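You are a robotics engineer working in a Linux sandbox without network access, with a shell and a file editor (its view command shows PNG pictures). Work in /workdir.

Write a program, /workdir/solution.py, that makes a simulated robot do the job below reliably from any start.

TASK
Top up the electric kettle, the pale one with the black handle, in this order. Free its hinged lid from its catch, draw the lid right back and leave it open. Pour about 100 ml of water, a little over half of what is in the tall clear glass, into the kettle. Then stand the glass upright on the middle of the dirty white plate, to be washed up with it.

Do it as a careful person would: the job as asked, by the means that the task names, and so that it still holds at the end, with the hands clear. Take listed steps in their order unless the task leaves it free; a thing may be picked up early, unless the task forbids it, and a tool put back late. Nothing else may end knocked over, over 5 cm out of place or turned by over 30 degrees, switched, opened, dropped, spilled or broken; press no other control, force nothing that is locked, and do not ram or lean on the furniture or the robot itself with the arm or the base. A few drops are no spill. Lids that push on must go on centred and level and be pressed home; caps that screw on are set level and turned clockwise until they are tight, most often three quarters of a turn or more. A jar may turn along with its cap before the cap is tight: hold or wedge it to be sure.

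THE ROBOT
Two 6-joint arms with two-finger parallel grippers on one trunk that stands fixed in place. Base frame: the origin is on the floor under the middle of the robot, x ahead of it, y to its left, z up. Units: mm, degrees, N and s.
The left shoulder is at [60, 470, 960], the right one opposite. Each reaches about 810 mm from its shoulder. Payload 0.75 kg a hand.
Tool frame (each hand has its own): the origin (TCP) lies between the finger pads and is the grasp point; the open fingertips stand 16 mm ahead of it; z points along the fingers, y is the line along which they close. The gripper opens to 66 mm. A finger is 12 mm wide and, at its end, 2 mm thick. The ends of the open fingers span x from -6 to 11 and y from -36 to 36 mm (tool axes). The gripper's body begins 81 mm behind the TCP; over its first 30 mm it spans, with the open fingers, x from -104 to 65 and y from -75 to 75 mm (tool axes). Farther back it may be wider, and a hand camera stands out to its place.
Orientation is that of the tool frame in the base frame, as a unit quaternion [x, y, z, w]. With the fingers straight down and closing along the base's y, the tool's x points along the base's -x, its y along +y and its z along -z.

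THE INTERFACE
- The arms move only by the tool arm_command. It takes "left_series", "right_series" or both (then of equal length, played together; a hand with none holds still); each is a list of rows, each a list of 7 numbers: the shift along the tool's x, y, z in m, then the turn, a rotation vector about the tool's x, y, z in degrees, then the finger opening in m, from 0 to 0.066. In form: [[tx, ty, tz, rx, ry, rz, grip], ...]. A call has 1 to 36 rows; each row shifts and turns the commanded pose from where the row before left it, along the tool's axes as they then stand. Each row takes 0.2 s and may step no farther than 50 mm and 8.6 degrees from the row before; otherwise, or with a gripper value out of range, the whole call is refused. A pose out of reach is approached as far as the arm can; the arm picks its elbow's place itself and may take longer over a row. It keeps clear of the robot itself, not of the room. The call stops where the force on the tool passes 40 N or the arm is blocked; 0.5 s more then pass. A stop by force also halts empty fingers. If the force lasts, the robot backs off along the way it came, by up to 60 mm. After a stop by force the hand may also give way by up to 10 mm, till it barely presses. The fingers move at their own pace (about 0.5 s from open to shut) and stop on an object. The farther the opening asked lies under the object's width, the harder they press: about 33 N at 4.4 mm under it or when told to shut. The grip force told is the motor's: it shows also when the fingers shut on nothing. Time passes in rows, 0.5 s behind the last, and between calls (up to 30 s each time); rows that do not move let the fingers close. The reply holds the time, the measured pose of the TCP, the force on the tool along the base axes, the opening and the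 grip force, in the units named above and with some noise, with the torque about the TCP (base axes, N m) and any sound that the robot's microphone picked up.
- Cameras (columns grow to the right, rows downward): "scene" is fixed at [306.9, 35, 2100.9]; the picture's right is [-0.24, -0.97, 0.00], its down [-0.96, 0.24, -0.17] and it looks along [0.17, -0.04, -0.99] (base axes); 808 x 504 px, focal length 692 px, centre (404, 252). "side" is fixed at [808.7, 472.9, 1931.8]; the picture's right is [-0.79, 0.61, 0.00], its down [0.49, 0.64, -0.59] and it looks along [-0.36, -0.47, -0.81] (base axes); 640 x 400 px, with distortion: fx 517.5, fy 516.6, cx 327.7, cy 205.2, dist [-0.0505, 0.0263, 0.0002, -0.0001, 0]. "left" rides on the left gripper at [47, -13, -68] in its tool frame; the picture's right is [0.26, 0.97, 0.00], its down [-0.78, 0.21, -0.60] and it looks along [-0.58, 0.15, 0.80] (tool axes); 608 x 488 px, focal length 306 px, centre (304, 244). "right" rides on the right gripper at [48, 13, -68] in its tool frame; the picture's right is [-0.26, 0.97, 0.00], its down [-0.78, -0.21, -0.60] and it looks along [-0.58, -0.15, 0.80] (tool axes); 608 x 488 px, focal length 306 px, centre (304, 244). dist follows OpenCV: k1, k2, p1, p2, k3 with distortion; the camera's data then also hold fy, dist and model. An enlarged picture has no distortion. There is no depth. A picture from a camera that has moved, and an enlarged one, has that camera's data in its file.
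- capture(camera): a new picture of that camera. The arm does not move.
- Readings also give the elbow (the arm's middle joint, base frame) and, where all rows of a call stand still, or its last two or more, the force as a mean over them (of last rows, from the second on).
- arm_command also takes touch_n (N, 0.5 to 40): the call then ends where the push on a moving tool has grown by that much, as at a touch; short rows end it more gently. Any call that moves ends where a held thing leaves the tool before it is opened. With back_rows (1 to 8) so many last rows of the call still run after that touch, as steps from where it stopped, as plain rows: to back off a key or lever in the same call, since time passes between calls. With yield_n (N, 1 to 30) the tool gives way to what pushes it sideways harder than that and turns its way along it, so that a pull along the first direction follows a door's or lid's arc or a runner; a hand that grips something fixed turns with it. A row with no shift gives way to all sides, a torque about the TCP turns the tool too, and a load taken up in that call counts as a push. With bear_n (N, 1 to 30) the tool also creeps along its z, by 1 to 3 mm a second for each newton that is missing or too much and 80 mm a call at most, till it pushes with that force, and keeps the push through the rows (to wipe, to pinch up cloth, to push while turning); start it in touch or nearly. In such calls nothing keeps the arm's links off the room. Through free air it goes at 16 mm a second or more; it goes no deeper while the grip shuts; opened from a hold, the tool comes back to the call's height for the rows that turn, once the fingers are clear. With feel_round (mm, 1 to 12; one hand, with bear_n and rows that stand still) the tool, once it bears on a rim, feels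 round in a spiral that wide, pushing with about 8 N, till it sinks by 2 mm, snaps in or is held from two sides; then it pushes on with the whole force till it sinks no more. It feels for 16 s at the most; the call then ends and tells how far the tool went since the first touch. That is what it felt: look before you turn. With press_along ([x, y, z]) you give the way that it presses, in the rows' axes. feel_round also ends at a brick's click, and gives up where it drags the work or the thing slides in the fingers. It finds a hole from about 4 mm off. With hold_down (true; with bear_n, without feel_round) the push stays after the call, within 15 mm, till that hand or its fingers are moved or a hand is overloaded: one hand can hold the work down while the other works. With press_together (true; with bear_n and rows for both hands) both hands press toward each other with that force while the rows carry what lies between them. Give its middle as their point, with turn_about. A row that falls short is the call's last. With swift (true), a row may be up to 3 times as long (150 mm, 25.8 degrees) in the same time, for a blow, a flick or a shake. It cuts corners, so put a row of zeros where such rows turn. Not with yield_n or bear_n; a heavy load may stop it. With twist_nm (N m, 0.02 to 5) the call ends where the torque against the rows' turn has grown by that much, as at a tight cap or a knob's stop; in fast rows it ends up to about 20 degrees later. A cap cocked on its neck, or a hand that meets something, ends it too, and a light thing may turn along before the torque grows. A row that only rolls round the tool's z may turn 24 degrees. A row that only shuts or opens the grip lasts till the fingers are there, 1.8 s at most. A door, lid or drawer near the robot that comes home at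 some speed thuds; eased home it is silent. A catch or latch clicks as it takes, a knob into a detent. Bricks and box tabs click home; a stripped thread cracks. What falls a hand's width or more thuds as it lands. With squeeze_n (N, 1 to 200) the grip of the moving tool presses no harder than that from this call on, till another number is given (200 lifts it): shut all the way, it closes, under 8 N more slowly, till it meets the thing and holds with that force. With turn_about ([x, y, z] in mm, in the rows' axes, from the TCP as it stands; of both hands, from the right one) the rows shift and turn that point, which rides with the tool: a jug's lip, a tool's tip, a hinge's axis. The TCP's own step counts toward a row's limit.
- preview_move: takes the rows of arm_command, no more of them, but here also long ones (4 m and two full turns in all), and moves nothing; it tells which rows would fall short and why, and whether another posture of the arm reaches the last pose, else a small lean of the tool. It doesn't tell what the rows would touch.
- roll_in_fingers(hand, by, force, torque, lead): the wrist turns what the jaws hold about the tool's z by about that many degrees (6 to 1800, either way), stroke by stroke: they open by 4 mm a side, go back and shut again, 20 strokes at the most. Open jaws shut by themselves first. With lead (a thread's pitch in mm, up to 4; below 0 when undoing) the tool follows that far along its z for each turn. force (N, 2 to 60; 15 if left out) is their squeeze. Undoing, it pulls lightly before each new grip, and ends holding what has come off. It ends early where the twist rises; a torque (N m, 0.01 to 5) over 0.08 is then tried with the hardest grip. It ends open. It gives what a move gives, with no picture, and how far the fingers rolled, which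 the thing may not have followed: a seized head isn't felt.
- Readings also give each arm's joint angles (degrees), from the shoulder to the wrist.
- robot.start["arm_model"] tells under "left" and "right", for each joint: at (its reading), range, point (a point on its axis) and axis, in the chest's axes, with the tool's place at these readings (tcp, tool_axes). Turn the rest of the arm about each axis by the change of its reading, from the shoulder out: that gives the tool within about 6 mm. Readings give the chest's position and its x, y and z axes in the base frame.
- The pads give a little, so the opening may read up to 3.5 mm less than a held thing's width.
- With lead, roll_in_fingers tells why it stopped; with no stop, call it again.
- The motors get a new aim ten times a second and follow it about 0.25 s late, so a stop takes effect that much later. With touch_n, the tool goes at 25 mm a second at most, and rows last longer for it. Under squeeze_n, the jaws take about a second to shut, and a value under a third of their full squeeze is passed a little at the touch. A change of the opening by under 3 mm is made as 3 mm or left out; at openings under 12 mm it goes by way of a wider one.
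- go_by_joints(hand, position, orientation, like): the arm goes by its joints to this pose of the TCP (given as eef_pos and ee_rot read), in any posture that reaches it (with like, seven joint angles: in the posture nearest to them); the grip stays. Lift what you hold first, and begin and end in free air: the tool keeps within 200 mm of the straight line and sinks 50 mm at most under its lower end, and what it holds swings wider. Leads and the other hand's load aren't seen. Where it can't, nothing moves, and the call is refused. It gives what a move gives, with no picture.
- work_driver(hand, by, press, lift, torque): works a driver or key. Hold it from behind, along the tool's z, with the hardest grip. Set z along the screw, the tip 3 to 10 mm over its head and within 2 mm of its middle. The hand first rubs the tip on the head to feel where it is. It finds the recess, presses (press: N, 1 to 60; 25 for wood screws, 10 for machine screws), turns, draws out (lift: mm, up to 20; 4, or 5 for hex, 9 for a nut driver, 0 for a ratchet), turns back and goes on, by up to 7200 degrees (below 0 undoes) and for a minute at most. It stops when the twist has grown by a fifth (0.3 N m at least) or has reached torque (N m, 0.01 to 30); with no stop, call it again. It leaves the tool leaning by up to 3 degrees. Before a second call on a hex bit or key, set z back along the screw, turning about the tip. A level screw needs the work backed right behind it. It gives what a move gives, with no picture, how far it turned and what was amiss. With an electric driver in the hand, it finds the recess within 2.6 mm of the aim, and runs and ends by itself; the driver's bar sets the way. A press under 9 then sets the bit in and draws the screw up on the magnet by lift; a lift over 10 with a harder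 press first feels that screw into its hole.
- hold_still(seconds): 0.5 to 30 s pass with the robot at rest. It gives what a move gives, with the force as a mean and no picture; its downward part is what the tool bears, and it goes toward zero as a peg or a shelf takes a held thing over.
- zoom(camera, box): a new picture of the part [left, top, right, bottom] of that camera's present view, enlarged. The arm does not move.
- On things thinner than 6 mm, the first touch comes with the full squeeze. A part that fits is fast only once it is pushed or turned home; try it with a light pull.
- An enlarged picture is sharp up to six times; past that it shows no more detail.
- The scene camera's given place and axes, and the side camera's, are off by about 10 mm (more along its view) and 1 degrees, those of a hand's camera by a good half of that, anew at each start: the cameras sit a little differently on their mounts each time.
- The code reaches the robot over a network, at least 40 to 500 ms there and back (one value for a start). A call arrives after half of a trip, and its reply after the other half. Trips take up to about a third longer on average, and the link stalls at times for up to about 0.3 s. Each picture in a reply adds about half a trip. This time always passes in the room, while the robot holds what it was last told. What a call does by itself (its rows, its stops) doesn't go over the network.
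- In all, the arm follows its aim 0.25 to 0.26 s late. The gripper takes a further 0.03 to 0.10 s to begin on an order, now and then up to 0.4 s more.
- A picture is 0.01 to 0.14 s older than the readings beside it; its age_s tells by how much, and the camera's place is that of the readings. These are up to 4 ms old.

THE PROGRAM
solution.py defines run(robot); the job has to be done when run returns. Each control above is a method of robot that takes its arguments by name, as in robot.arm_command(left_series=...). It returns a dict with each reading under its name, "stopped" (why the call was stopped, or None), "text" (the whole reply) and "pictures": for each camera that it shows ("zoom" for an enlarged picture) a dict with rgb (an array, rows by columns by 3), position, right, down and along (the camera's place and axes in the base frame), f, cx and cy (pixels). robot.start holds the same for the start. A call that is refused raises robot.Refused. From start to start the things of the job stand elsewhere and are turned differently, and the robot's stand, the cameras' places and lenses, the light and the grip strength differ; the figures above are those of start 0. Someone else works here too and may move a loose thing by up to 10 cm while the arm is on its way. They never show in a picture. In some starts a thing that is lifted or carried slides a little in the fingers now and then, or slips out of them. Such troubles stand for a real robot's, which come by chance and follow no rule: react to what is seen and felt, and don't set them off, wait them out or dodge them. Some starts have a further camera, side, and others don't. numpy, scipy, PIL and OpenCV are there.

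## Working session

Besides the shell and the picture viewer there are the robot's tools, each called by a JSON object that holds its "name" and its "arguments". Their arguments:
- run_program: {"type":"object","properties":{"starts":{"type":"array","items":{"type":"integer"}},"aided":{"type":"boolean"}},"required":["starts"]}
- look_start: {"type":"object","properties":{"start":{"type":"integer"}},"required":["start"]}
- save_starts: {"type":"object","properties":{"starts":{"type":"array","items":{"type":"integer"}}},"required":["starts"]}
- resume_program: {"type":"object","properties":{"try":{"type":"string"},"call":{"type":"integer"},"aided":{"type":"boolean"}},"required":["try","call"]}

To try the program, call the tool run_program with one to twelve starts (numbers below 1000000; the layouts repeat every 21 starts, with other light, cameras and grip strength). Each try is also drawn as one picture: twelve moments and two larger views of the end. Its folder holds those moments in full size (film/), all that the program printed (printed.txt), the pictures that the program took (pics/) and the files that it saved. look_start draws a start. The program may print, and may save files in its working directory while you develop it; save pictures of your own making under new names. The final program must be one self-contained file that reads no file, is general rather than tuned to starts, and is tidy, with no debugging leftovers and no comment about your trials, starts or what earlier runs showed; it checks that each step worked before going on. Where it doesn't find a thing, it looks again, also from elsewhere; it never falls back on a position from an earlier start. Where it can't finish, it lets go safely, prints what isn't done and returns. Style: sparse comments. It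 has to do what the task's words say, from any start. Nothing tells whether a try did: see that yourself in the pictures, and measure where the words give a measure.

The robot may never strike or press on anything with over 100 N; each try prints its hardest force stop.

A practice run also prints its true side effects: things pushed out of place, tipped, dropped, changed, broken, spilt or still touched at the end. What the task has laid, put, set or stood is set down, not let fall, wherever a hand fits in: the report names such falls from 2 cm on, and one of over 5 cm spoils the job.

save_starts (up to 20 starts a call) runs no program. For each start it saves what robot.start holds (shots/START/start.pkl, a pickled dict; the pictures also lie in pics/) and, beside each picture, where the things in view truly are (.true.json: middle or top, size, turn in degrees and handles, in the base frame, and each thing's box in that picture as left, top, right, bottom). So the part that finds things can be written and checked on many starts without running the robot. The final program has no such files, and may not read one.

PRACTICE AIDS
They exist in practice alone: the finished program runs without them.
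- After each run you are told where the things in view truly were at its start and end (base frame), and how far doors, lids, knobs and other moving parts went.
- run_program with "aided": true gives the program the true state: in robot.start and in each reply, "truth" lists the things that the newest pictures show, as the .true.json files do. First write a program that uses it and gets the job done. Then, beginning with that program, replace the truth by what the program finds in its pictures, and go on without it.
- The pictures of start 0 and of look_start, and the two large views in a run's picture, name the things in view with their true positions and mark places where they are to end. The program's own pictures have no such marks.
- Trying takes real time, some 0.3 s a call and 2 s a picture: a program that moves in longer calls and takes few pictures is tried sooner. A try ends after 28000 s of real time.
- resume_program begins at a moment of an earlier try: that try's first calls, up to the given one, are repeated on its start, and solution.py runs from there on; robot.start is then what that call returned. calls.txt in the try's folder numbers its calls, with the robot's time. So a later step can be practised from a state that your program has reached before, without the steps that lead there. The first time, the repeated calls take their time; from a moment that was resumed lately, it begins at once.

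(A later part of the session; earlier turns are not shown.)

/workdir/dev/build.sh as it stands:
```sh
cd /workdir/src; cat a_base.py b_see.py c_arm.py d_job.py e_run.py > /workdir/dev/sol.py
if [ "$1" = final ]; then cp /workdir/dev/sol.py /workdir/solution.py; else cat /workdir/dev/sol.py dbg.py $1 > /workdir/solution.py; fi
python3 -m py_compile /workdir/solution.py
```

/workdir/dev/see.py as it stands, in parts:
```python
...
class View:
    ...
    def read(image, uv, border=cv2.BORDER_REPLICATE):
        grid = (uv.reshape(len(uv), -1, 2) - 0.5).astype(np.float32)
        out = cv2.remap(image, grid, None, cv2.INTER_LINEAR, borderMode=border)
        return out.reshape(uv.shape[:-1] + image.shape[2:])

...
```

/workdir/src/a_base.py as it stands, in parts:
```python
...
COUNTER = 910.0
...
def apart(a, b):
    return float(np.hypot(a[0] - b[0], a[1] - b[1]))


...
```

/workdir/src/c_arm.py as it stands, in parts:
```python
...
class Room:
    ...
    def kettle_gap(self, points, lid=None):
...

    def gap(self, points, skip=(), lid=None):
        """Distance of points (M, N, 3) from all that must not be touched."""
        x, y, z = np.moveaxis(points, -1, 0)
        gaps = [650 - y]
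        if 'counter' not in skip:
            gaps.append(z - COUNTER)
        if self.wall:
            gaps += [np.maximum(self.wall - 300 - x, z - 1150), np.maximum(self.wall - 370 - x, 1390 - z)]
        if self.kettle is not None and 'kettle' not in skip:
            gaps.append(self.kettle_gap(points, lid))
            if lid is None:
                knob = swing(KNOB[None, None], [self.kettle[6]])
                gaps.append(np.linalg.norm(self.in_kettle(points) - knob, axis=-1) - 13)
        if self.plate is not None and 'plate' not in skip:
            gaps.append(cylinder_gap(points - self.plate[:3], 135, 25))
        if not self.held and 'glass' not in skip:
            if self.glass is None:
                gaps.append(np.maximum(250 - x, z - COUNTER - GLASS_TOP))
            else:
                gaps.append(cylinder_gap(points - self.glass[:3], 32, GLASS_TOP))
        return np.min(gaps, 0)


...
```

```bash
cd /workdir; cat src/d_job.py; cat src/dbg.py; cat dev/show.py
```

```text
# ---------------------------------------------------------------- ways to open the lid

def placed(arm, kettle, path):
    """Tool poses for rows (point of the kettle, true tool axes there, point of the tool, lid angle)."""
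    F = rz(kettle[5])
    # Readings err anew as the wrist swings; pressing the kettle down is safer than lifting it.
    sink = (kettle[2] - COUNTER + 2) * UP / LID_OPEN
    return [(kettle[:3] - sink * lid + F @ (at - R @ point), F @ R @ arm.fix.T) for at, R, point, lid in path]


def knob_path(yaw, pitch, slip):
    """Way in, swing and way out when the knob is pinched; it may pivot between the pads by slip."""
    pad = np.array([3.0, 0, 6])
    arc = [(swing(KNOB[None, None], [a])[0, 0], ry(a) @ aim(yaw, pitch) @ ry(slip * a / LID_OPEN), pad, a)
           for a in np.linspace(0, LID_OPEN, 13)]
    (first, R0, _, _), (last, R1, _, _) = arc[0], arc[-1]
    return ([(first - R0[:, 2] * back + UP * up, R0, pad, 0) for back, up in ((70, 22), (35, 8), (15, 1))], arc,
            [(last - R1[:, 2] * back, R1, pad, LID_OPEN) for back in (15, 35, 60)])


def hook_path(yaw, pitch, roll):
    """Way in, swing and way out when the lower finger lifts the lid's edge from the spout."""
    tip = np.array([3.5, -np.sign(roll) * WIDE / 2, 16])
    R0 = aim(yaw, pitch, roll)
    way_in = [(xyz(-33, 0, 182) - back * aim(yaw, pitch - 11)[:, 2] + UP * up, R0, tip, 0)
              for back, up in ((70, 32), (38, 6), (19, 0))]
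    arc = [(HINGE + ry(a) @ xyz(-r, 0, -under), aim(yaw, np.interp(a, [0, 8, 60], [pitch, pitch, 14]), roll), tip, a)
           for a, r, under in ((0, 91.5, 17), (5, 88, 14), (10, 84, 13), (18, 80, 11), (26, 78, 6), (35, 76, 3),
                               (45, 76, 3), (55, 76, 3), (65, 76, 3), (74, 76, 3), (LID_OPEN, 76, 3))]
    last, R1 = arc[-1][:2]
    return way_in, arc, [(last - R1[:, 2] * back, R1, tip, LID_OPEN) for back in (15, 35, 60)]


def lid_plans(arms, kettle):
    """Ways to open the lid, best first: (cost, arm, whether it pinches, path)."""
    plans = []
    for arm in arms:
        straight = bearing(kettle[:3] - arm.shoulder) - kettle[5]
        ways = [(abs(slip) / 12 + abs(swerve) / 40 + abs(pitch - 35) / 20, True, (straight + swerve, pitch, slip))
                for swerve in range(-72, 73, 8) for pitch in (25, 35, 45, 55) for slip in (0, -20, 20, -40, 40, 60)]
        ways += [(4 + abs(yaw) / 10 + abs(pitch - 50) / 8, False, (yaw, pitch, roll))
                 for yaw in range(-24, 25, 8) for pitch in (44, 50) for roll in (-90, 90)]
        for cost, pinch, numbers in sorted(ways, key=lambda way: way[0]):
            if len(plans) > 5 and cost > sorted(plan[0] for plan in plans)[5]:
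                break
            parts = (knob_path if pinch else hook_path)(*numbers)
            path = sum(parts, [])
            qs = arm.trace(placed(arm, kettle, path))
            if qs is None:
                continue
            lids = np.array([row[3] for row in path])
            gap = arm.room_left(qs, lid=lids, fingers=False).min()
            touch = min(arm.room_left(qs, lid=lids, opening=o).min() for o in (24, 50)) if pinch else 0
            if gap > 6 and touch > -0.5:
                whip = np.abs(np.diff(qs[:, 3])).max()
                cost += arm.stretch(qs) + max(0, 20 - gap) / 5 + max(0, whip - 14) / 4
                plans.append((cost, arm, pinch, parts))
    return sorted(plans, key=lambda plan: plan[0])


# ---------------------------------------------------------------- ways with the glass

GRIP_AXIS = aim(0, GRIP_PITCH).T @ UP
GRIP_LOAD = (np.array([2.0, 0, -3]) - GRIP_HEIGHT * GRIP_AXIS, GRIP_AXIS)


def holding(arm, load, foot, swerve, back=0.0):
    """The tool pose that has the glass upright on a foot, or that far short of it."""
    p = foot
    for _ in range(3):
        R = arm.upright(p, load[1], swerve)[1] @ arm.fix
        p = foot - R @ load[0] - back * unit(np.cross(R[:, 1], UP)) * np.sign(np.cross(R[:, 1], UP) @ R[:, 2])
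    return arm.upright(p, load[1], swerve)


def grasp_swerve(arm, foot, load=GRIP_LOAD):
    """The best swerve to stand the hand round a glass at a foot, with its cost; None where there is none."""
    ways = []
    for swerve in (0, 18, -18, 30, -30):
        poses = [holding(arm, load, foot + UP * up, swerve, back) for back, up in ((115, 20), (85, 8), (60, 0), (30, 0), (0, 0))]
        qs = arm.trace(poses + [holding(arm, load, foot + UP * up, swerve) for up in (30, 60)])
        if qs is not None and np.abs(qs[:, 3]).max() < 140:
            gap = arm.room_left(qs, ('glass', 'load', 'counter', 'plate'), opening=WIDE).min()
            if gap > 12:
                ways.append((abs(swerve) / 10 + arm.stretch(qs) + max(0, 35 - gap) / 6, swerve))
    return min(ways, default=None)


class Pour:
    """A way of tipping the glass over the kettle's mouth, about a level axis."""

    def __init__(self, arm, heading, toward, extra):
        self.arm, self.heading, self.toward, self.extra = arm, heading, toward, extra

    def pose(self, kettle, load, tilt):
        foot, axis = load
        d = rz(self.toward)[:, 0]
        marks = [0, 15, 30, 50, 62, 75]
        lip = (kettle[:3] - 6 * rz(kettle[5])[:, 0] - d * np.interp(tilt, marks, [112, 96, 74, 40, 22, 14])
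               + UP * (RIM + self.extra + np.interp(tilt, marks, [60, 60, 58, 54, 48, 36])))
        tip = spin(np.cross(UP, d) * tilt)
        R = tip @ aim(self.heading, np.degrees(np.arcsin(-axis[2])), bearing([-axis[0], axis[1]]))
        return lip - tip @ (GLASS_TOP * UP + 30 * d) - R @ foot, R @ self.arm.fix.T

    def path(self, kettle, load, start, end):
        return [self.pose(kettle, load, t) for t in np.linspace(start, end, 2 + int(abs(end - start) / 6))]


def pour_plans(arm, kettle, load):
    """Ways for an arm to pour, best first: (cost, pour)."""
    plans, before = [], arm.load
    arm.load = load
    straight = bearing(kettle[:3] - arm.shoulder)
    for swerve, side, skew, extra in itertools.product(range(-60, 61, 12), (90, -90), (0, -15, 15, -30, 30), (0, 14, 28)):
        pour = Pour(arm, straight + swerve, straight + swerve + side + skew, extra)
        qs = arm.trace(pour.path(kettle, load, 0, 84))
        if qs is None or np.abs(qs[:, 4]).min() < 9:
            continue
        gap = arm.room_left(qs, ('glass',), opening=58).min()
        if gap > 7:
            whip = np.abs(np.diff(qs[:, 3])).max()
            plans.append((extra / 14 + abs(swerve) / 60 + abs(skew) / 60 + arm.stretch(qs) + max(0, 22 - gap) / 3
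                          + max(0, whip - 12) / 4, pour))
    arm.load = before
    return sorted(plans, key=lambda plan: plan[0])


def carry_path(arm, goal):
    """Poses that take the held glass, upright, to a tool pose."""
    def state(p, R):
        return np.r_[p, (bearing(R[:, 2]) - bearing(p - arm.shoulder) + 180) % 360 - 180]

    start, end = state(*arm.goal), state(*goal)
    ways = [[]]
    for height, back in itertools.product((0, 1090, 1150, 1230), (0, 60, 120, 180)):
        a, b = (np.r_[s[:3] - back * unit((s[:3] - arm.shoulder) * [1, 1, 0]), s[3]] for s in (start, end))
        a[2], b[2] = max(a[2], height), max(b[2], height)
        ways += [[a], [b], [a, b]]
    best = None
    for way in ways:
        marks = [start] + way + [end]
        states = np.concatenate([np.linspace(a, b, 2 + int(np.abs((b - a) * [1, 1, 1, 8]).max() / 14))
                                 for a, b in zip(marks, marks[1:])])
        poses = [arm.upright(s[:3], arm.load[1], s[3]) for s in states]
        qs = arm.trace(poses, arm.q)
        if qs is None or abs(qs[-1, 3]) > 125:
            continue
        gaps = arm.room_left(qs)
        need = np.min([gaps[i] - 2 + 0.15 * np.linalg.norm(states[:, :3] - states[i, :3], axis=1) for i in (0, -1)], 0)
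        cost = len(states) + np.abs(np.diff(qs[:, 3])).sum() / 10
        if (gaps > np.minimum(need, 30)).all() and (best is None or cost < best[0]):
            best = cost, poses
    if best is None:
        raise Trouble(f'the {arm.name} arm has no free way with the glass')
    return best[1]




# ======== development only
import pickle as _pk, traceback as _tb, time as _tm
np.set_printoptions(suppress=True, linewidth=170, precision=1)
_N = [0]; _LOG = []; _T = {}
def _keep(view, name, pose):
    _N[0] += 1
    _LOG.append(dict(n=_N[0], name=name, pose=np.array(pose), png=cv2.imencode('.png', view.rgb)[1], f=view.f, centre=view.centre, eye=view.eye, axes=view.axes, clear=np.packbits(view.clear > 0)))
    return _N[0]
def _log(*a):
    open('log.txt', 'a').write(' '.join(str(x) for x in a) + '\n')
_sharp = sharpness
def sharpness(view, outline, pose):
    v = _sharp(view, outline, pose); name = outline.__name__
    t = _T.get({'kettle_outline': 'kettle lid', 'glass_outline': 'tall glass', 'plate_outline': 'dinner plate'}.get(name))
    extra = ''
    if t:
        c = pose[:3] + (spin(pose[3:6]) @ UP * 75 if name == 'glass_outline' else 0)
        ref = np.array(t['centre'], float)
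        if name == 'kettle_outline':
            k = _T.get('electric kettle')
            if k:
                ref = np.r_[np.array(k['centre'][:2]) - 28.5 * rz(k['yaw'])[:2, 0], COUNTER]
                extra = f" dyaw {(pose[5] - k['yaw'] + 180) % 360 - 180:.1f} lid {t['now']}"
        if name == 'plate_outline': ref[2] = COUNTER
        extra = f'err {c - ref}' + extra + (f" tilt {t.get('tilt')}" if name == 'glass_outline' else '')
    _log(f'  #{_keep(view, name, pose)} {name} {pose} sharp {v:.2f} true={getattr(view, "true", None)} {extra}')
    return v
_level = level_scores
def level_scores(view, glass):
    r = _level(view, glass); v = LEVELS[r.argmax()]
    _log(f'  #{_keep(view, "level_outline", np.r_[glass[:3] + v * spin(glass[3:])[:, 2], 0, 0, 0])} level {v:.1f} ml {water_ml(v):.1f} score {r.max():.2f}'); _LOG[-1]['glass'] = glass; return r
def _wrap(cls, name, show=None):
    f = getattr(cls, name)
    def g(self, *a, **k):
        if not show: _log(name, *[x.name if isinstance(x, Arm) else x for x in a if not isinstance(x, (list, tuple))])
        try: r = f(self, *a, **k)
        except Trouble as e: _log('  TROUBLE in', name, e); raise
        if show: _log('  ->', name, str(show(self, r)).replace('array', ''))
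        return r
    setattr(cls, name, g)
for _n in ('see_kettle', 'see_plate', 'see_glass', 'swing_lid', 'pick_up', 'grasp', 'set_down', 'pour', 'park', 'take', 'line_up', 'carry', 'recover'): _wrap(Job, _n)
for _n in ('kettle_from_above', 'plate_from_above'): _wrap(Job, _n, lambda s, r: r)
_wrap(Job, 'see_load', lambda s, r: [(a.load[0] + GRIP_HEIGHT * a.load[1], (a.load[1] * 57.3), a.opening) for a in s.arms if a.load])
_wrap(Arm, 'calibrate', lambda s, r: (s.name, s.mount[0], turn_of(s.fix)))
_wrap(Arm, 'go_by_joints', lambda s, r: (s.name, s.q, s.p - s.goal[0]))
_wrap(Arm, 'settle', lambda s, r: (s.name, s.q, s.p - s.goal[0], turn_of(s.R.T @ s.goal[1]), 'lead', s.lead*10))
_wrap(Arm, 'follow', lambda s, r: (s.name, s.q, s.p - s.goal[0]))
_wrap(Arm, 'set_grip', lambda s, r: s.opening)
_note = Arm.note
def _n2(self, reply):
    if 'sound' in reply['text'] or 'heard' in reply['text']: _log('  SOUND', [l for l in reply['text'].split('\n') if 'sound' in l or 'heard' in l])
    return _note(self, reply)
Arm.note = _n2
_look = Arm.look
def _l2(self, **k):
    v = _look(self, **k); _log(f'  #{_keep(v, "look", np.zeros(6))} look {self.name} fix {turn_of(self.fix)} {v.true}'); return v
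Arm.look = _l2
class _Spy:
    def __init__(s, r): s._r = r; s.start = r.start; s.Refused = r.Refused; s._see(r.start)
    def _see(s, reply):
        for t in reply.get('truth') or []: _T[t['name']] = t
    def __getattr__(s, n):
        f = getattr(s._r, n)
        def g(**k):
            try: r = f(**k)
            except s.Refused as e: _log('  REFUSED', n, e); raise
            s._see(r)
            if 'left_force' in r: _LAST[0] = r
            if r.get('stopped'): _log('  STOPPED', r['stopped'])
            return r
        return g
_REC = []; _FINE = [False]; _ROWS = [False]
_send = Arm.send
def _s2(self, poses, **o):
    for part in ([[p] for p in poses] if _FINE[0] else [poses]):
        try: _send(self, part, **o)
        finally:
            _REC.append(dict(arm=self.name, sent=self.sent, q=self.q.copy(), p=self.p, R=self.R, load=self.load, n=len(part), force=_LAST[0][self.name + '_force'], fine=_FINE[0], T=dict(_T), fix=self.fix))
        if _FINE[0] and 'electric kettle' in _T or _ROWS[0]:
            k = _T['electric kettle']
            _log('    row', self.p - self.goal[0], turn_of(self.goal[1].T @ self.R), 'F', _LAST[0][self.name + '_force'], 'open', self.opening, 'kettle', np.array(k['centre'][:2]) - 28.5 * rz(k['yaw'])[:2, 0], k['centre'][2], k['yaw'], k.get('tilt'), 'lid', _T['kettle lid']['now'], 'q', self.q)
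Arm.send = _s2
_LAST = [None]
_run = run
def run(robot):
    try: _run(_Spy(robot))
    except Exception: print(_tb.format_exc()); _log(_tb.format_exc())
    finally: _pk.dump(_LOG, open('views.pkl', 'wb')); _pk.dump(_REC, open('rec.pkl', 'wb'))
import sys,pickle,numpy as np,cv2
sys.path.insert(0,'/workdir/dev')
import sol
from viz import grid,gam
def views(run): return {d['n']:d for d in pickle.load(open(f'/workdir/runs/{run}/views.pkl','rb'))}
def view(d):
    rgb=cv2.imdecode(d['png'],1);A=d['axes']
    v=sol.View(dict(rgb=rgb,f=d['f'],cx=d['centre'][0],cy=d['centre'][1],position=d['eye'],right=A[:,0],down=A[:,1],along=A[:,2]))
    v.clear=np.unpackbits(d['clear'])[:v.clear.size].reshape(v.clear.shape).astype(np.float32);return v
def overlay(v,name,pose,s=1,label=''):
    im=cv2.resize(gam(v.rgb,.75),None,fx=s,fy=s,interpolation=cv2.INTER_CUBIC)
    if name!='look':
        uv,w=sol.drawn(v,getattr(sol,name),np.array(pose)[None])
        for st,ww in zip(uv[0],w[0]):
            if ww>0:
                for u in st[::3]:
                    if np.abs(u).max()<1e4: cv2.circle(im,(int(u[0]*s),int(u[1]*s)),1,(0,255,0),-1)
    if v.axes[2,1]>0: im=im[::-1,::-1].copy()
    cv2.putText(im,label,(4,16),0,.55,(255,255,0),2);return im
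if __name__=='__main__':
    ims=[];s=1;cols=3
    for a in sys.argv[1:]:
        if a.startswith('s='): s=float(a[2:])
        elif a.startswith('c='): cols=int(a[2:])
        elif 'start' in a: V=views(a);run=a
        else: d=V[int(a)];ims.append(overlay(view(d),d['name'],d['pose'],s,f"{run[4:]} #{a}"))
    grid(ims,cols)
```

```bash
cd /workdir; cat src/b_see.py; ls runs | tail -5; ls dev
```

```text
# ---------------------------------------------------------------- matching outlines in pictures

K = 6   # points to a stroke of an outline


class View:
    """A picture with the place and axes of its camera."""

    def __init__(self, picture):
        self.rgb = np.asarray(picture['rgb'])[..., :3]
        self.f = picture['f']
        self.centre = np.array([picture['cx'], picture['cy']])
        self.eye = np.array(picture['position'], float)
        self.axes = np.array([picture[k] for k in ('right', 'down', 'along')], float).T
        self.clear = np.ones(self.rgb.shape[:2], np.float32)
        self.blurs = {}

    def pixels(self, d):
        return d[..., :2] / np.maximum(d[..., 2:], 5) * self.f + self.centre

    def project(self, points):
        return self.pixels((points - self.eye) @ self.axes)

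    def hide(self, points):
        cv2.fillConvexPoly(self.clear, cv2.convexHull(self.project(points).astype(np.int32)), 0)

    def blurred(self, sigma):
        if sigma not in self.blurs:
            self.blurs[sigma] = np.log(cv2.GaussianBlur(self.rgb.astype(np.float32), (0, 0), sigma) + 15)
        return self.blurs[sigma]

    def scales(self, pose, mm):
        """Blurs from that many mm at the thing down to a pixel."""
        first = max(1.5, mm * self.f / np.linalg.norm(pose[:3] + 100 * UP - self.eye))
        return [round(s, 1) for s in np.geomspace(first, 1, 2 + int(np.log2(first)))]

    def across(self, uv, sigma):
        """Mean log colours left of, on and right of each stroke."""
        t = unit(uv[..., -1:, :] - uv[..., :1, :])
        n = np.stack([-t[..., 1], t[..., 0]], -1) * (1.3 * sigma + 0.3)
        return [np.einsum('mgkc->mgc', sample(self.blurred(sigma), uv + s * n)) / K for s in (-1, 0, 1)]

    def edge_strength(self, uv, sigma):
        """How well each stroke lies on a step or a thin line, from 0 to 1; hidden ones count as plain."""
        a, b, c = self.across(uv, sigma)
        e = np.sqrt(np.einsum('mgc->mg', (a - c) ** 2 + 0.6 * (a + c - 2 * b) ** 2) / 3)
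        shown = sample(self.clear, uv[:, :, K // 2], cv2.BORDER_CONSTANT)
        return shown * e / (e + 0.15) + 0.3 * (1 - shown)

    def shade(self, x, points, sigma):
        return sample(self.blurred(sigma), self.project(x[:, None, :3] + points)).mean(1)


def sample(image, uv, border=cv2.BORDER_REPLICATE):
    grid = (uv.reshape(len(uv), -1, 2) - 0.5).astype(np.float32)
    return cv2.remap(image, grid, None, cv2.INTER_LINEAR, borderMode=border).reshape(uv.shape[:-1] + image.shape[2:])


def steps(a, b, strokes):
    return a + (b - a) * (np.arange(strokes * K).reshape(strokes, K) + 0.5) / (strokes * K)


def ring(r, z, strokes, half=np.pi):
    t = steps(-half, half, strokes)
    return xyz(r * np.cos(t), r * np.sin(t), z)


def flanks(eye, radius, low, high, strokes):
    """The two side edges of an upright cone, seen from each eye."""
    cos = radius(eye[:, 2]) / np.hypot(eye[:, 0], eye[:, 1]).clip(1e-6)
    t = np.arctan2(eye[:, 1], eye[:, 0])[:, None] + np.arccos(cos.clip(-1, 1))[:, None] * [-1, 1]
    t, z = t[:, :, None, None], steps(low, high, strokes)
    sides = xyz(radius(z) * np.cos(t), radius(z) * np.sin(t), z)
    return sides.reshape(len(eye), -1, K, 3), (np.abs(cos) < 1)[:, None]


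def facing(eye, strokes, rise=0.115):
    mid = strokes[..., K // 2, :]
    return ((unit(mid * [1, 1, 0]) + rise * UP) * (eye[:, None] - mid)).sum(-1) > 0


def gather(eye, *parts):
    strokes = [np.broadcast_to(s, (len(eye),) + s.shape[-3:]) for s, _ in parts]
    weights = [np.broadcast_to(w, s.shape[:2]) for s, (_, w) in zip(strokes, parts)]
    return np.concatenate(strokes, 1), np.concatenate(weights, 1).astype(float)


def glass_outline(eye, x):
    floor, foot = ring(29.7, 14.2, 16), ring(28.8, 1, 12)
    return gather(eye, flanks(eye, glass_radius, 15, 148, 9), (ring(30.7, 149.2, 16), 1),
                  (floor, 1.5 * facing(eye, floor)), (foot, 0.4 * facing(eye, foot)))


def plate_outline(eye, x):
    return gather(eye, (ring(134, 24, 36), 1))


def body_outline(eye, x):
    base = ring(78.2, 18, 10)
    return gather(eye, flanks(eye, kettle_radius, 25, 165, 3), (base, facing(eye, base)), (ring(58, 194, 10), 1))


def spouted(strokes):
    grow = 1 + 0.336 * (1 - np.abs(np.arctan2(strokes[..., 1], -strokes[..., 0])) / 0.59).clip(0) ** 1.8
    return strokes * xyz(grow, grow, 1)


def past_body(eye, strokes):
    mid = strokes[..., K // 2, :]
    p = mid[:, :, None] + unit(eye[:, None] - mid)[:, :, None] * np.array([[10], [30], [60], [100], [150]])
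    return ~((np.hypot(p[..., 0], p[..., 1]) < kettle_radius(p[..., 2]) - 2) & (p[..., 2] < RIM - 1)).any(-1)


def kettle_outline(eye, x):
    lid, shut = x[:, 6], x[:, 6:7] < 8
    lid_eye = swing(eye[:, None], -lid)[:, 0]
    base, band, rim = ring(78.2, 18, 20), spouted(ring(58.3, 192.4, 24)), spouted(ring(58.4, RIM, 24))
    edge, front = ring(58, 199.6, 14, 2.39), xyz(-42.5, steps(-35, 35, 4), 198.5)
    to_eye = unit(lid_eye - KNOB)
    wide = unit(np.cross(UP, to_eye))
    tall = np.cross(to_eye, wide) * np.sqrt(4.2 ** 2 + (11.2 ** 2 - 4.2 ** 2) * to_eye[:, 2:] ** 2)
    t = steps(0, 2 * np.pi, 8)[..., None]
    knob = KNOB + 11.2 * wide[:, None, None] * np.cos(t) + tall[:, None, None] * np.sin(t)
    run = np.diff(HANDLE, axis=0)
    bar = HANDLE[:-1, None] + run[:, None] * steps(0, 1, 1)[..., None]
    out = 11 * unit(np.cross(run, eye[:, None] - HANDLE[1:]))[:, :, None]
    bar = np.concatenate([bar + out, bar - out], 1)
    return gather(
        eye, flanks(eye, kettle_radius, 25, 165, 6), (base, facing(eye, base)), (band, facing(eye, band)),
        (rim, np.where(rim[:, K // 2, 0] < -44, 1, 0.6 * ~shut) * ~facing(eye, rim, -0.3)),
        (swing(edge[None], lid), ~shut | ~facing(lid_eye, edge, -0.3)), (swing(front[None], lid), 1),
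        (swing(knob, lid), 0.7 * (lid_eye[:, 2:] > 190)), (bar, past_body(eye, bar)))


def kettle_colours(view, x, sigma):
    """A pale body under a dark top."""
    d = view.eye - x[:, :3]
    t, z = np.arctan2(d[:, 1:2], d[:, :1]) + np.tile([-0.9, -0.3, 0.3, 0.9], 2), np.repeat([60, 130], 4)
    pale = view.shade(x, xyz(kettle_radius(z) * np.cos(t), kettle_radius(z) * np.sin(t), z), sigma)
    dark = view.shade(x, ring(35, 198, 2).reshape(-1, 3), sigma)
    return 0.3 * (pale.min(1) - dark.max(1)).clip(-0.5, 0.7)


def plate_colours(view, x, sigma):
    """A white dish with a stain, on the dark counter."""
    white, around, stain = (view.shade(x, ring(r, z, 4).reshape(-1, 3), sigma) for r, z in ((105, 18), (160, 0), (20, 6)))
    return 0.3 * (white.min(1) - around.max(1)).clip(-0.5, 0.7) + 0.2 * (white.min(1) - stain[:, 2]).clip(0, 0.3)


def drawn(view, outline, x):
    """Pixels and weights of an outline's strokes for each pose in x."""
    R = spin(x[:, 3:6])
    eye = np.einsum('mji,mj->mi', R, view.eye - x[:, :3])
    strokes, weight = outline(eye, x)
    d = (strokes.reshape(len(x), -1, 3) - eye[:, None]) @ (R.transpose(0, 2, 1) @ view.axes)
    return view.pixels(d).reshape(strokes.shape[:3] + (2,)), weight


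def matcher(view, outline, colours=None):
    def score(x, sigma):
        uv, weight = drawn(view, outline, x)
        value = (view.edge_strength(uv, sigma) * weight).sum(1) / weight.sum(1).clip(1e-6)
        return value + colours(view, x, sigma) if colours else value
    return score


def sharpness(view, outline, pose):
    """How much better the outline lies where it is than a few pixels aside."""
    uv, weight = drawn(view, outline, pose[None])
    t = np.linspace(0, 2 * np.pi, 12, endpoint=False)
    aside = view.edge_strength(uv + 9 * np.stack([np.cos(t), np.sin(t)], 1)[:, None, None], 1).mean(0)
    shown = weight[0] * sample(view.clear, uv[:, :, K // 2], cv2.BORDER_CONSTANT)[0]
    return float(((view.edge_strength(uv, 1)[0] - aside) * shown).sum() / max(shown.sum(), 0.4 * weight.sum(), 1))


def peaks(score, x, sigma, count, gap):
    """The best rows of x that lie apart from each other."""
    value = np.concatenate([score(x[i:i + 800], sigma) for i in range(0, len(x), 800)])
    out = []
    while len(out) < count and np.isfinite(value.max()):
        out.append(x[value.argmax()])
        value[np.linalg.norm(x - out[-1], axis=1) < gap] = -np.inf
    return out


def climb(score, seeds, spread, sigmas, count=160):
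    """Cross-entropy search from each seed through ever sharper pictures; gives the best pose and its score."""
    free = np.flatnonzero(spread)
    spread = np.array(spread, float)[free]
    share = np.log(count // 10 + 0.5) - np.log(np.arange(count // 10) + 1)
    share /= share.sum()
    fits = []
    for seed in seeds:
        x, cov = np.array(seed, float), np.eye(len(free))
        for sigma in np.repeat(sigmas, 4):
            d = RNG.standard_normal((count, len(free))) @ np.linalg.cholesky(cov).T
            tries = np.tile(x, (count, 1))
            tries[:, free] += d * spread
            value = score(tries, sigma) - 0.002 * (((tries - seed)[:, free] / spread) ** 2).sum(1)
            best = np.argsort(-value)[:len(share)]
            x = share @ tries[best]
            cov = 0.3 * cov + 0.7 * (d[best].T * share) @ d[best] + 1e-7 * np.eye(len(free))
        fits.append((x, float(score(x[None], sigmas[-1])[0])))
    return max(fits, key=lambda fit: fit[1])


def spots(centre, reach, step):
    t = np.arange(-reach, reach + 0.1, step)
    dx, dy = (a.ravel() for a in np.meshgrid(t, t))
    x = np.tile(np.array(centre, float), (len(dx), 1))
    x[:, :2] += np.stack([dx, dy], 1)
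    return x[np.hypot(dx, dy) <= reach + 0.1]


def find_plate(view, near, reach, rise):
    score, sigmas = matcher(view, plate_outline, plate_colours), view.scales(near, 7)
    return climb(score, peaks(score, spots(near, reach, 9), sigmas[0], 3, 40), [6, 6, rise, 0, 0, 0], sigmas, 80)


def find_body(view, near, reach):
    score, sigmas = matcher(view, body_outline, kettle_colours), view.scales(near, 4.5)
    return climb(score, peaks(score, spots(near, reach, 7), sigmas[0], 4, 40), [5, 5, 4, 0, 0, 0, 0], sigmas, 80)


def fit_kettle(view, near, rise, yaws=(0,), lids=None):
    """The kettle's pose close to a given one, trying these changes of yaw and these angles of the lid."""
    score, sigmas = matcher(view, kettle_outline), view.scales(near, 2.5)
    x = np.array([[*near[:5], near[5] + yaw, lid] for yaw in yaws for lid in (lids or [near[6]])])
    seeds = peaks(score, x, sigmas[0], 4, 20)
    fits = [climb(score, [s, s], [4, 4, rise, 0, 0, 3, 4 * (s[6] > 0)], sigmas) for s in seeds]
    return max(fits, key=lambda fit: fit[1])[0]


def find_glass(view, near, reach, free):
    score, sigmas = matcher(view, glass_outline), view.scales(near, 2)
    x = spots(near, reach, 3)
    x = x[free(x[:, :3])]
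    if not len(x):
        return near
    return climb(score, peaks(score, x, sigmas[0], 8, 10), [2.5, 2.5, 3.5, 0, 0, 0], sigmas, 100)[0]


def fit_held_glass(view, near):
    """The pose of the glass between the fingers, where it may have slid or turned."""
    score = matcher(view, glass_outline)
    grip = near[:3] + spin(near[3:]) @ UP * GRIP_HEIGHT

    def about_grip(x):
        return np.c_[x[:, :3] - spin(x[:, 3:])[:, :, 2] * GRIP_HEIGHT, x[:, 3:]]

    seeds = [np.r_[grip + spin(near[3:]) @ UP * slide, near[3:]] for slide in (0, 0, -6, 6, -13)]
    x, _ = climb(lambda x, sigma: score(about_grip(x), sigma), seeds, [1.5, 1.5, 3, 2.5, 2.5, 0], (4, 2.5, 1.5, 1))
    return about_grip(x[None])[0]


LEVELS = np.arange(22, 118, 0.25)


def level_outline(eye, x):
    line = ring(30.3, 0, 36)
    return gather(eye, (line, facing(eye, line, 0)))


def level_scores(view, glass):
    """For each height in an upright glass, how well the water's edge fits there."""
    x = np.pad(glass[:3] + LEVELS[:, None] * spin(glass[3:])[:, 2], ((0, 0), (0, 3)))
    return matcher(view, level_outline)(x, 1)


# ---------------------------------------------------------------- where a hand camera truly is

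def nominal_mount(side):
    along = unit(np.array([-0.576, 0.154 * side, 0.803]))
    right = unit(np.cross(along, UP))
    return np.array([47.2, -12.7 * side, -67.8]), np.stack([right, np.cross(along, right), along], 1)


def finger_points(points, opening):
    """Points given from one finger's pad, on both fingers in the tool frame."""
    return [(np.array(points, float) + [0, opening / 2, 0]) * [1, s, 1] for s in (1, -1)]


def finger_edges(opening):
    out = []
    for ends, strokes in (([(-1.6, 0, 16), (-21.3, 5.4, -40)], 8), ([(8.55, 0, 16), (-1.6, 0, 16)], 2),
                          ([(14.6, 14.9, -14), (8.55, 2, 16)], 6)):
        for (a, b), way in zip(finger_points(ends, opening), (1, -1)):
            out.append(a + (b - a) * steps(0.05, 0.95, strokes)[:, ::way, None])
    return np.concatenate(out)


def fit_mount(views, side):
    """Place and axes of a hand's camera in the tool frame, from the dark fingers' outlines, and the score."""
    eye, axes = nominal_mount(side)

    def score(x, sigma):
        total = 0
        for view, opening in views:
            d = finger_edges(opening).reshape(-1, 3) - (eye + x[:, :3] @ axes.T)[:, None]
            uv = view.pixels(d @ (spin(x[:, 3:]) @ axes)).reshape(len(x), -1, K, 2)
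            inside, _, outside = view.across(uv, sigma)
            step = (np.exp(outside) - np.exp(inside)).mean(-1)
            total = total + (step / (np.abs(step) + 50)).mean(1)
        return total / len(views)

    t = np.arange(-12, 12.1, 1.5)
    grid = np.pad(np.stack(np.meshgrid(t, t, 2 * t), -1).reshape(-1, 3), ((0, 0), (0, 3)))
    x, value = climb(score, peaks(score, grid, 4, 5, 5), [1.5, 1.5, 3, 0.35, 0.35, 0.35], (3, 1.8, 1, 0.7))
    return (eye + axes @ x[:3], spin(x[3:]) @ axes), value


def thin_lines(view):
    """Pixels on thin bright lines, with the lines' directions."""
    g = np.log(view.rgb[..., 2].astype(np.float32) + 12)
    gx, gy, xx, xy, yy = (ndi.gaussian_filter(g, 1.3, order=o) for o in ((0, 1), (1, 0), (0, 2), (1, 1), (2, 0)))
    half, angle = np.hypot((xx - yy) / 2, xy), 0.5 * np.arctan2(-2 * xy, yy - xx)
    bend, nx, ny = (xx + yy) / 2 - half, np.cos(angle), np.sin(angle)
    t = -(gx * nx + gy * ny) / np.minimum(bend, -1e-9)
    on = (bend < -0.008) & (np.abs(bend + 2 * half) < -0.45 * bend) & (np.abs(t * nx) < 0.5) & (np.abs(t * ny) < 0.5)
    on &= (ndi.minimum_filter(g, 9) > np.log(47)) & (view.clear > 0)
    v, u = np.nonzero(on)
    return np.stack([u + (t * nx)[on], v + (t * ny)[on]], 1) + 0.5, np.stack([-ny[on], nx[on]], 1)


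def fit_tiles(view):
    """From the wall's diagonal 100 mm tiles: the turn that sets the camera's axes right, and the wall's x."""
    diagonals = np.array([[0, 1, 1], [0, 1, -1]]) / np.sqrt(2)
    uv, run = thin_lines(view)
    ray = unit(np.c_[(uv - view.centre) / view.f, np.ones(len(uv))] @ view.axes.T)
    plane = unit(np.cross(ray, run @ view.axes[:, :2].T))
    miss = np.abs(plane @ diagonals.T) / np.sqrt(1.0001 - (ray @ diagonals.T) ** 2)
    keep = (miss.min(1) < 0.25) & (ray[:, 0] > 0.4) & (ray[:, 2] > -0.45)
    ray, family = ray[keep], miss.argmin(1)[keep]
    if len(ray) < 300:
        return None
    across = diagonals[1 - family]

    # The right turn makes both families of joints periodic on the wall.
    t = np.arange(-9, 9.1, 1.5)
    turns = np.stack(np.meshgrid(t, t, t), -1).reshape(-1, 3)
    turns = spin(turns[np.linalg.norm(turns, axis=1) < 10.6])
    few = slice(None, None, max(1, len(ray) // 1200))
    r = ray[few] @ turns.transpose(0, 2, 1)
    bins = np.round((r * across[few]).sum(2) / r[..., 0] * 128).astype(int) % 1024
    bins += 1024 * family[few] + 2048 * np.arange(len(turns))[:, None]
    rates = np.fft.rfftfreq(1024, 1 / 128)
    band = (rates > 3.2) & (rates < 12.5)
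    waves = np.fft.rfft(np.bincount(bins.ravel(), minlength=2048 * len(turns)).reshape(-1, 2, 1024))[..., band]
    power = np.sqrt(np.abs(waves)).sum(1) / rates[band] ** 0.05
    i, j = np.unravel_index(power.argmax(), power.shape)
    E, rate, phase = turns[i], rates[band][j], -np.angle(waves[i, :, j]) / (2 * np.pi)

    for k in range(24):
        r = ray @ E.T
        w = (r * across).sum(1) / r[:, 0]
        slope = (across - w[:, None] * [1, 0, 0]) / r[:, :1]
        px = view.f / rate / np.linalg.norm(slope, axis=1)
        off = ((w * rate - phase[family] + 0.5) % 1 - 0.5) * px
        J = np.c_[np.cross(r, slope) * rate, w, family - 1, -family] * px[:, None]
        weight = (1 - (off / max(1.4, 8 * 0.8 ** k)) ** 2).clip(0) ** 2
        H = J.T @ (J * weight[:, None]) + 1e-6 * np.eye(6)
        d = -np.linalg.solve(H, J.T @ (weight * off))
        E, rate, phase = spin(np.degrees(d[:3])) @ E, rate + d[3], phase + d[4:]
    hits = np.bincount(family[np.abs(off) < 1], minlength=2)
    doubt = np.degrees(np.sqrt(np.diag(np.linalg.inv(H))[:3].max()))
    if hits.min() < 120 or hits.sum() < 0.2 * len(ray) or doubt > 0.3 or not 3 < rate < 13:
        return None
    return E, view.eye[0] + 100 * rate


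013_start7
014_start3
014_start7
015_start3
015_start7
build.sh
cal.pkl
data.py
e1.py
e2.py
e3.py
e4.py
fing.py
j1.py
j2.py
kin.py
kx.pkl
lat.py
lat2.py
m1.py
m2.py
m3.py
mont.py
see.py
show.py
sol.py
t1.py
t2.py
t3.py
t4.py
t5.py
t6.py
t7.py
t8.py
viz.py
vp.py
x_joint.py
x_lid.py
```

```bash
cd /workdir; python3 - <<'E'
import re
p='src/c_arm.py'; s=open(p).read()
s=s.replace('''        if self.kettle is not None and 'kettle' not in skip:
            gaps.append(self.kettle_gap(points, lid))''','''        if self.kettle is None:
            gaps.append(np.maximum(230 - x, z - COUNTER - 235))
        else:
            gaps.append(self.kettle_gap(points, lid))''')
s=s.replace('''    def gap(self, points, skip=(), lid=None):''','''    def in_sight(self, eye, target):
        if self.kettle is None or apart(target, self.kettle) < 60:
            return True
        return self.kettle_gap(np.linspace(eye, target, 20)[None]).min() > 22

    def gap(self, points, skip=(), lid=None):''')
open(p,'w').write(s)
E
grep -n "'kettle'" src/*.py; sh dev/build.sh
```

```text
src/dbg.py:83:            _log('    row', self.p - self.goal[0], turn_of(self.goal[1].T @ self.R), 'F', _LAST[0][self.name + '_force'], 'open', self.opening, 'kettle', np.array(k['centre'][:2]) - 28.5 * rz(k['yaw'])[:2, 0], k['centre'][2], k['yaw'], k.get('tilt'), 'lid', _T['kettle lid']['now'], 'q', self.q)
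src/e_run.py:40:        return pose + self.shift('kettle', 7)
src/e_run.py:81:                return self.learn_shift('kettle', above, self.room.kettle)
```

{"name": "run_program", "arguments": {"starts": [7,3], "aided": true}}

```text
start 7: the program ran to its end; ended at 113 s after 93 calls; force stops 0; side effects: glass is still touched; picture: runs/016_start7/film.png
truly, at the start (base frame, mm): kettle lid middle [367.0, 38.0, 1109.0], turned to -0.0 degrees (shut 0.0, open 82.0); tall glass middle [519.0, -167.0, 985.0], turned 144.0 degrees; electric kettle middle [390.0, 54.0, 1008.0], turned 37.0 degrees; plate top [430.0, -370.0, 916.0], turned -90.0 degrees; dinner plate middle [430.0, -370.0, 922.0], turned -90.0 degrees; dial middle [570.0, 570.0, 958.0], turned to 0.0 degrees (shut 0.0, open 355.0); dish brush middle [560.0, -555.0, 930.0], turned -82.0 degrees; kitchen timer middle [570.0, 570.0, 927.0], turned -65.0 degrees; fork middle [625.0, -555.0, 921.0], turned -87.0 degrees; cutlery drawer middle [489.0, -468.0, 774.0], slid to 0.0 (shut 0.0, open 420.0)
truly, at the end (base frame, mm): kettle lid middle [407.0, 63.0, 1166.0], turned to 81.9 degrees (shut 0.0, open 82.0); tall glass middle [110.0, 3.0, 1195.0], turned 147.0 degrees; electric kettle middle [390.0, 50.0, 1008.0], turned 38.0 degrees; plate top [430.0, -370.0, 916.0], turned -90.0 degrees; dial middle [570.0, 570.0, 958.0], turned to 0.0 degrees (shut 0.0, open 355.0); kitchen timer middle [570.0, 570.0, 927.0], turned -65.0 degrees; kettle switch middle [468.0, -12.0, 932.0], turned to 0.0 degrees (shut 0.0, open 14.0)
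truly, parts that move: kettle lid turns from 0 (shut) to 82 (open) degrees: -0 at the start, -0 to 81.9 on the way, 81.9 at the end; dial turns from 0 (shut) to 355 (open) degrees: 0 at the start, 0 to 0 on the way, 0 at the end; cutlery drawer slides from 0 (shut) to 420 (open) mm: 0 at the start, 0 to 0 on the way, 0 at the end; kettle switch turns from 0 (shut) to 14 (open) degrees: -0 at the start, -0 to -0 on the way, 0 at the end
Not done: the lid has fallen shut

start 3: the program ran to its end; ended at 112 s after 92 calls; force stops 0; side effects: glass is still touched; picture: runs/016_start3/film.png
truly, at the start (base frame, mm): kettle lid middle [585.0, 238.0, 1109.0], turned to -0.0 degrees (shut 0.0, open 82.0); tall glass middle [559.0, 33.0, 985.0], turned 123.0 degrees; electric kettle middle [609.0, 223.0, 1008.0], turned -30.0 degrees; plate top [580.0, -220.0, 916.0], turned -90.0 degrees; dinner plate middle [580.0, -220.0, 922.0], turned -90.0 degrees
truly, at the end (base frame, mm): kettle lid middle [633.0, 211.0, 1166.0], turned to 81.9 degrees (shut 0.0, open 82.0); tall glass middle [511.0, 439.0, 1190.0], turned 129.0 degrees; electric kettle middle [614.0, 221.0, 1008.0], turned -30.0 degrees; plate top [580.0, -220.0, 916.0], turned -90.0 degrees; kettle switch middle [587.0, 125.0, 932.0], turned to 0.0 degrees (shut 0.0, open 14.0); dial middle [720.0, 720.0, 958.0], turned to 0.0 degrees (shut 0.0, open 355.0); milk jug middle [895.0, 440.0, 960.0], turned 10.0 degrees; kitchen timer middle [720.0, 720.0, 927.0], turned -65.0 degrees
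truly, parts that move: kettle lid turns from 0 (shut) to 82 (open) degrees: -0 at the start, -0 to 81.9 on the way, 81.9 at the end; kettle switch turns from 0 (shut) to 14 (open) degrees: -0 at the start, -0 to -0 on the way, 0 at the end; dial turns from 0 (shut) to 355 (open) degrees: 0 at the start, 0 to 0 on the way, 0 at the end
Not done: the left hand cannot pour
```

```bash
cd /workdir; sed -n '/^take/,$p' runs/016_start7/log.txt | cut -c1-200; echo; sed -n '/^take/,$p' runs/016_start3/log.txt | cut -c1-200
```

```text
take right
park left
  REFUSED go_by_joints it found no way there; nothing moved
  -> go_by_joints ('left', ([-28. , -36.2, 104.1,  -0.4,  57.5,   0.5]), ([-0.9, -0.1, -1.1]))
  -> go_by_joints ('left', ([  0.2, -55.8, 115.9,  -0.3,  52.5,   0.6]), ([-0.4, -0.2, -1.6]))
  -> go_by_joints ('left', ([  0.2, -55.8, 115.9,  -0.3,  52.5,   0.6]), ([-0.4, -0.2, -1.6]))
pick_up right
see_glass right
  -> go_by_joints ('right', ([ 33.3, -16. , 106.6,   0. ,  49. ,   0. ]), ([-1.2, -2.2, -1.3]))
  #15 look right fix [-0.2 -0.5  6.6] True
  #16 glass_outline [ 518.3 -168.5  910.     0.     0.     0. ] sharp 0.32 true=True err [-0.7 -1.5  0. ] tilt 0
grasp right 0
  -> go_by_joints ('right', ([ 33.4,  -8.4, 133.1,   2.6,  -5.6,  -9.2]), ([-0.8, -0.7, -0.8]))
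  -> follow ('right', ([ 33.4,  -8.4, 133.2,   2.7,  -5.7,  -9.2]), ([-1. , -0.6, -1.3]))
  #17 look right fix [ 0.4 -0.4  6.8] True
  #18 glass_outline [ 517.7 -165.9  908.8    0.     0.     0. ] sharp 0.25 true=True err [-1.3  1.1 -1.2] tilt 0
  -> follow ('right', ([ 33.6,   2.3, 124.9,  -0.6,  -8.2,  -6.2]), ([-1.4, -1.1, -1.4]))
  #19 look right fix [ 0.4 -0.5  6.8] True
  #20 glass_outline [ 518.1 -165.6  908.6    0.     0.     0. ] sharp 0.23 true=True err [-0.9  1.4 -1.4] tilt 0
  -> follow ('right', ([ 33.5,   7. , 119.3,  -3. ,  -7.8,  -4. ]), ([-0.8,  0.1,  0.3]))
  #21 look right fix [ 0.4 -0.3  6.9] True
  #22 glass_outline [ 518.1 -165.8  908.4    0.     0.     0. ] sharp 0.23 true=True err [-0.9  1.2 -1.6] tilt 0
  -> follow ('right', ([ 33.5,   7.6, 118.6,   1.4,  -7.7,  -8.2]), ([ 0. , -1.6, -0.1]))
  -> settle ('right', ([ 33.5,   7.6, 118.6,   1.4,  -7.7,  -8.2]), ([ 0. , -1.6, -0.1]), ([-0.3, -0.2,  0. ]), 'lead', ([-1.2,  9.2, -4.3]))
  -> follow ('right', ([ 33.5,  13.3, 110.3,   1.2,  -5. ,  -8. ]), ([-0.3, -1.4,  0.6]))
  -> set_grip 59.8
  #23 look right fix [ 0.4 -0.3  6.9] False
  #24 glass_outline [ 520.4 -166.5  908.4    0.5   -0.3    0. ] sharp 0.24 true=False err [-0.9  1.8 -1.6] tilt 0
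  #25 level 62.2 ml 120.2 score 0.36
  -> see_load [(([ 1.9, -0.4, -1.7]), ([-50.4,  -0.4, -27.3]), 59.8)]
  -> follow ('right', ([ 33.5,   9.2, 106. ,   4.9,   3.8, -11.9]), ([-0.2, -0.2, -3.8]))
  #26 look right fix [ 0.4 -0.3  6.9] False
  #27 glass_outline [ 518.  -166.2  956.    -0.4    0.9    0. ] sharp 0.19 true=False err [-0.8  1.4 -0. ] tilt 0
  #28 level 52.2 ml 95.5 score 0.45
  -> see_load [(([ 0.9, -0.4, -2.6]), ([-50.9,  -0.3, -26.4]), 59.8)]
line_up right
  -> follow ('right', ([103.7,   4.6,  79.8, -58.2,  73.6,  67.7]), ([-1.2, -2.4, -0.4]))
  #29 look right fix [ 0.4 -0.3  6.9] False
  #30 glass_outline [ 109.6    2.1 1121.8    0.3    1.     0. ] sharp 0.23 true=False err [ 0.9 -1.3  2.8] tilt 1
  #31 level 81.5 ml 168.4 score 0.42
  -> see_load [(([ 0.9, -0.5, -2.4]), ([-50.9,  -0.4, -26.3]), 59.8)]
  #32 look right fix [ 0.4 -0.3  6.9] False
  #33 kettle_outline [437.   28.2 896.8   0.    0.   21.8   0. ] sharp 0.29 true=False err [ 69.5  -4.3 -13.2] dyaw -16.2 lid 81.9
  TROUBLE in line_up the lid has fallen shut

take left
park right
pick_up left
see_glass left
  -> go_by_joints ('left', ([-41. ,   3.4,  86. ,  -0.1,  49.9,   0.1]), ([-1.3,  2.4, -0.3]))
  #15 look left fix [ 0.1  0.3 -2. ] True
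  #16 glass_outline [557.8  32.9 912.4   0.    0.    0. ] sharp 0.26 true=True err [-1.2 -0.1  2.4] tilt 0
grasp left 0
  -> go_by_joints ('left', ([-41.3,  10.5, 109.4,  -0.4,  -1.9,   2.3]), ([-1.4,  0.4,  0.3]))
  -> follow ('left', ([-41.3,  10.5, 109.5,  -0.5,  -2.1,   2.3]), ([-1.7,  0.5, -0.2]))
  #17 look left fix [ 0.1  0.3 -2. ] False
  #18 glass_outline [555.   34.3 913.2   0.    0.    0. ] sharp 0.29 true=False err [-4.   1.3  3.2] tilt 0
  -> follow ('left', ([-41.4,  19.5,  99. ,  -4.9,  -0.6,   6.9]), ([-0.5,  0.1,  1.4]))
  #19 look left fix [ 0.1  0.3 -2. ] False
  #20 glass_outline [555.7  33.5 912.9   0.    0.    0. ] sharp 0.27 true=False err [-3.3  0.5  2.9] tilt 0
  -> follow ('left', ([-41.4,  24.2,  92.1,  -2.2,   1.5,   4.6]), ([-1. ,  0.6,  2.5]))
  #21 look left fix [ 0.1  0.3 -2. ] False
  #22 glass_outline [556.3  33.6 913.7   0.    0.    0. ] sharp 0.27 true=False err [-2.7  0.6  3.7] tilt 0
  -> follow ('left', ([-41.2,  25. ,  90.6,  -3.7,   2.3,   6. ]), ([0.2, 0.9, 2.2]))
  -> settle ('left', ([-41.2,  25.2,  90.6,  -3.5,   2.3,   5.8]), ([0.2, 0.9, 0.2]), ([-0.1, -0.2, -0.1]), 'lead', ([-0.6, 12.3, -4.3]))
  -> follow ('left', ([-41.3,  31.3,  79.7,   0.2,   6.8,   2. ]), ([-0.2,  0.9,  2.1]))
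  -> set_grip 60.0
  #23 look left fix [ 0.1  0.3 -2. ] False
  #24 glass_outline [557.   32.6 914.   -0.3   0.1   0. ] sharp 0.27 true=False err [-1.9 -0.   4. ] tilt 0
  #25 level 60.5 ml 115.9 score 0.47
  -> see_load [(([ 3.3, -0.2, -0.7]), ([-50.5,   0.3, -27.1]), 60.0)]
  -> follow ('left', ([-41.3,  29.1,  74.9,  -1.2,  14.7,   3.5]), ([-0.9, -0.8, -7.6]))
  #26 look left fix [ 0.1  0.3 -2. ] False
  #27 glass_outline [554.2  32.7 961.6   1.6   3.7   0. ] sharp 0.23 true=False err [ 1.1 -0.4 10.4] tilt 1
  #28 level 48.8 ml 86.9 score 0.50
  -> see_load [(([-3.7,  0.5, -2. ]), ([-51.9,   1.2, -24.3]), 60.0)]
line_up left
  -> follow ('left', ([ 19.7, -13.1, 102.4, -59.5,  59.2,  77. ]), ([-2. ,  0.1, -0.2]))
  #29 look left fix [ 0.1  0.3 -2. ] False
  #30 glass_outline [ 472.8  470.4 1125.8    3.3    3.4    0. ] sharp 0.14 true=False err [ 1.3 -1.  15.5] tilt 4
  #31 level 68.8 ml 136.4 score 0.44
  -> see_load [(([-6.4,  0.9, -8.2]), ([-53.5,   1.5, -20.4]), 58.2)]
  #32 look left fix [ 0.1  0.3 -2. ] False
  #33 kettle_outline [647.4 155.2 900.6   0.    0.  335.6   0. ] sharp 0.07 true=False err [ 58.1 -80.   -9.4] dyaw 5.6 lid 81.9
  #34 kettle_outline [647.7 150.1 907.7   0.    0.  354.7   0. ] sharp 0.10 true=False err [ 58.3 -85.2  -2.3] dyaw 24.7 lid 81.9
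  -> kettle_from_above [586.4 238.1 914.3   0.    0.  329.3  83.5]
  -> follow ('left', ([ 14. ,  -8.6,  99.5, -63.8,  52.8,  78.4]), ([-3.2, -0.4, -0.6]))
  #35 look left fix [ 0.8 -0.1 -2.4] True
  #36 glass_outline [ 514.9  436.2 1125.3   -2.1   -1.9    0. ] sharp 0.22 true=True err [ 1.3 -0.  11.2] tilt 8
  #37 level 74.0 ml 149.6 score 0.40
  -> see_load [(([-2.4,  0.5, -5.4]), ([-52.4,   2. , -23.2]), 58.2)]
  #38 look left fix [ 0.8 -0.2 -2.3] True
  #39 kettle_outline [669.6 162.6 912.7   0.    0.  335.    0. ] sharp 0.11 true=True err [ 80.3 -72.6   2.7] dyaw 5.0 lid 81.9
  #40 kettle_outline [669.  164.  913.    0.    0.  120.7  82.3] sharp 0.18 true=True err [ 79.7 -71.3   3. ] dyaw 150.7 lid 81.9
  TROUBLE in line_up the left hand cannot pour
```

```bash
cd /workdir; python3 dev/show.py c=3 016_start7 25 28 31 33 016_start3 25 28 31 30 36 33 39 40
```

```text
(no output)
```

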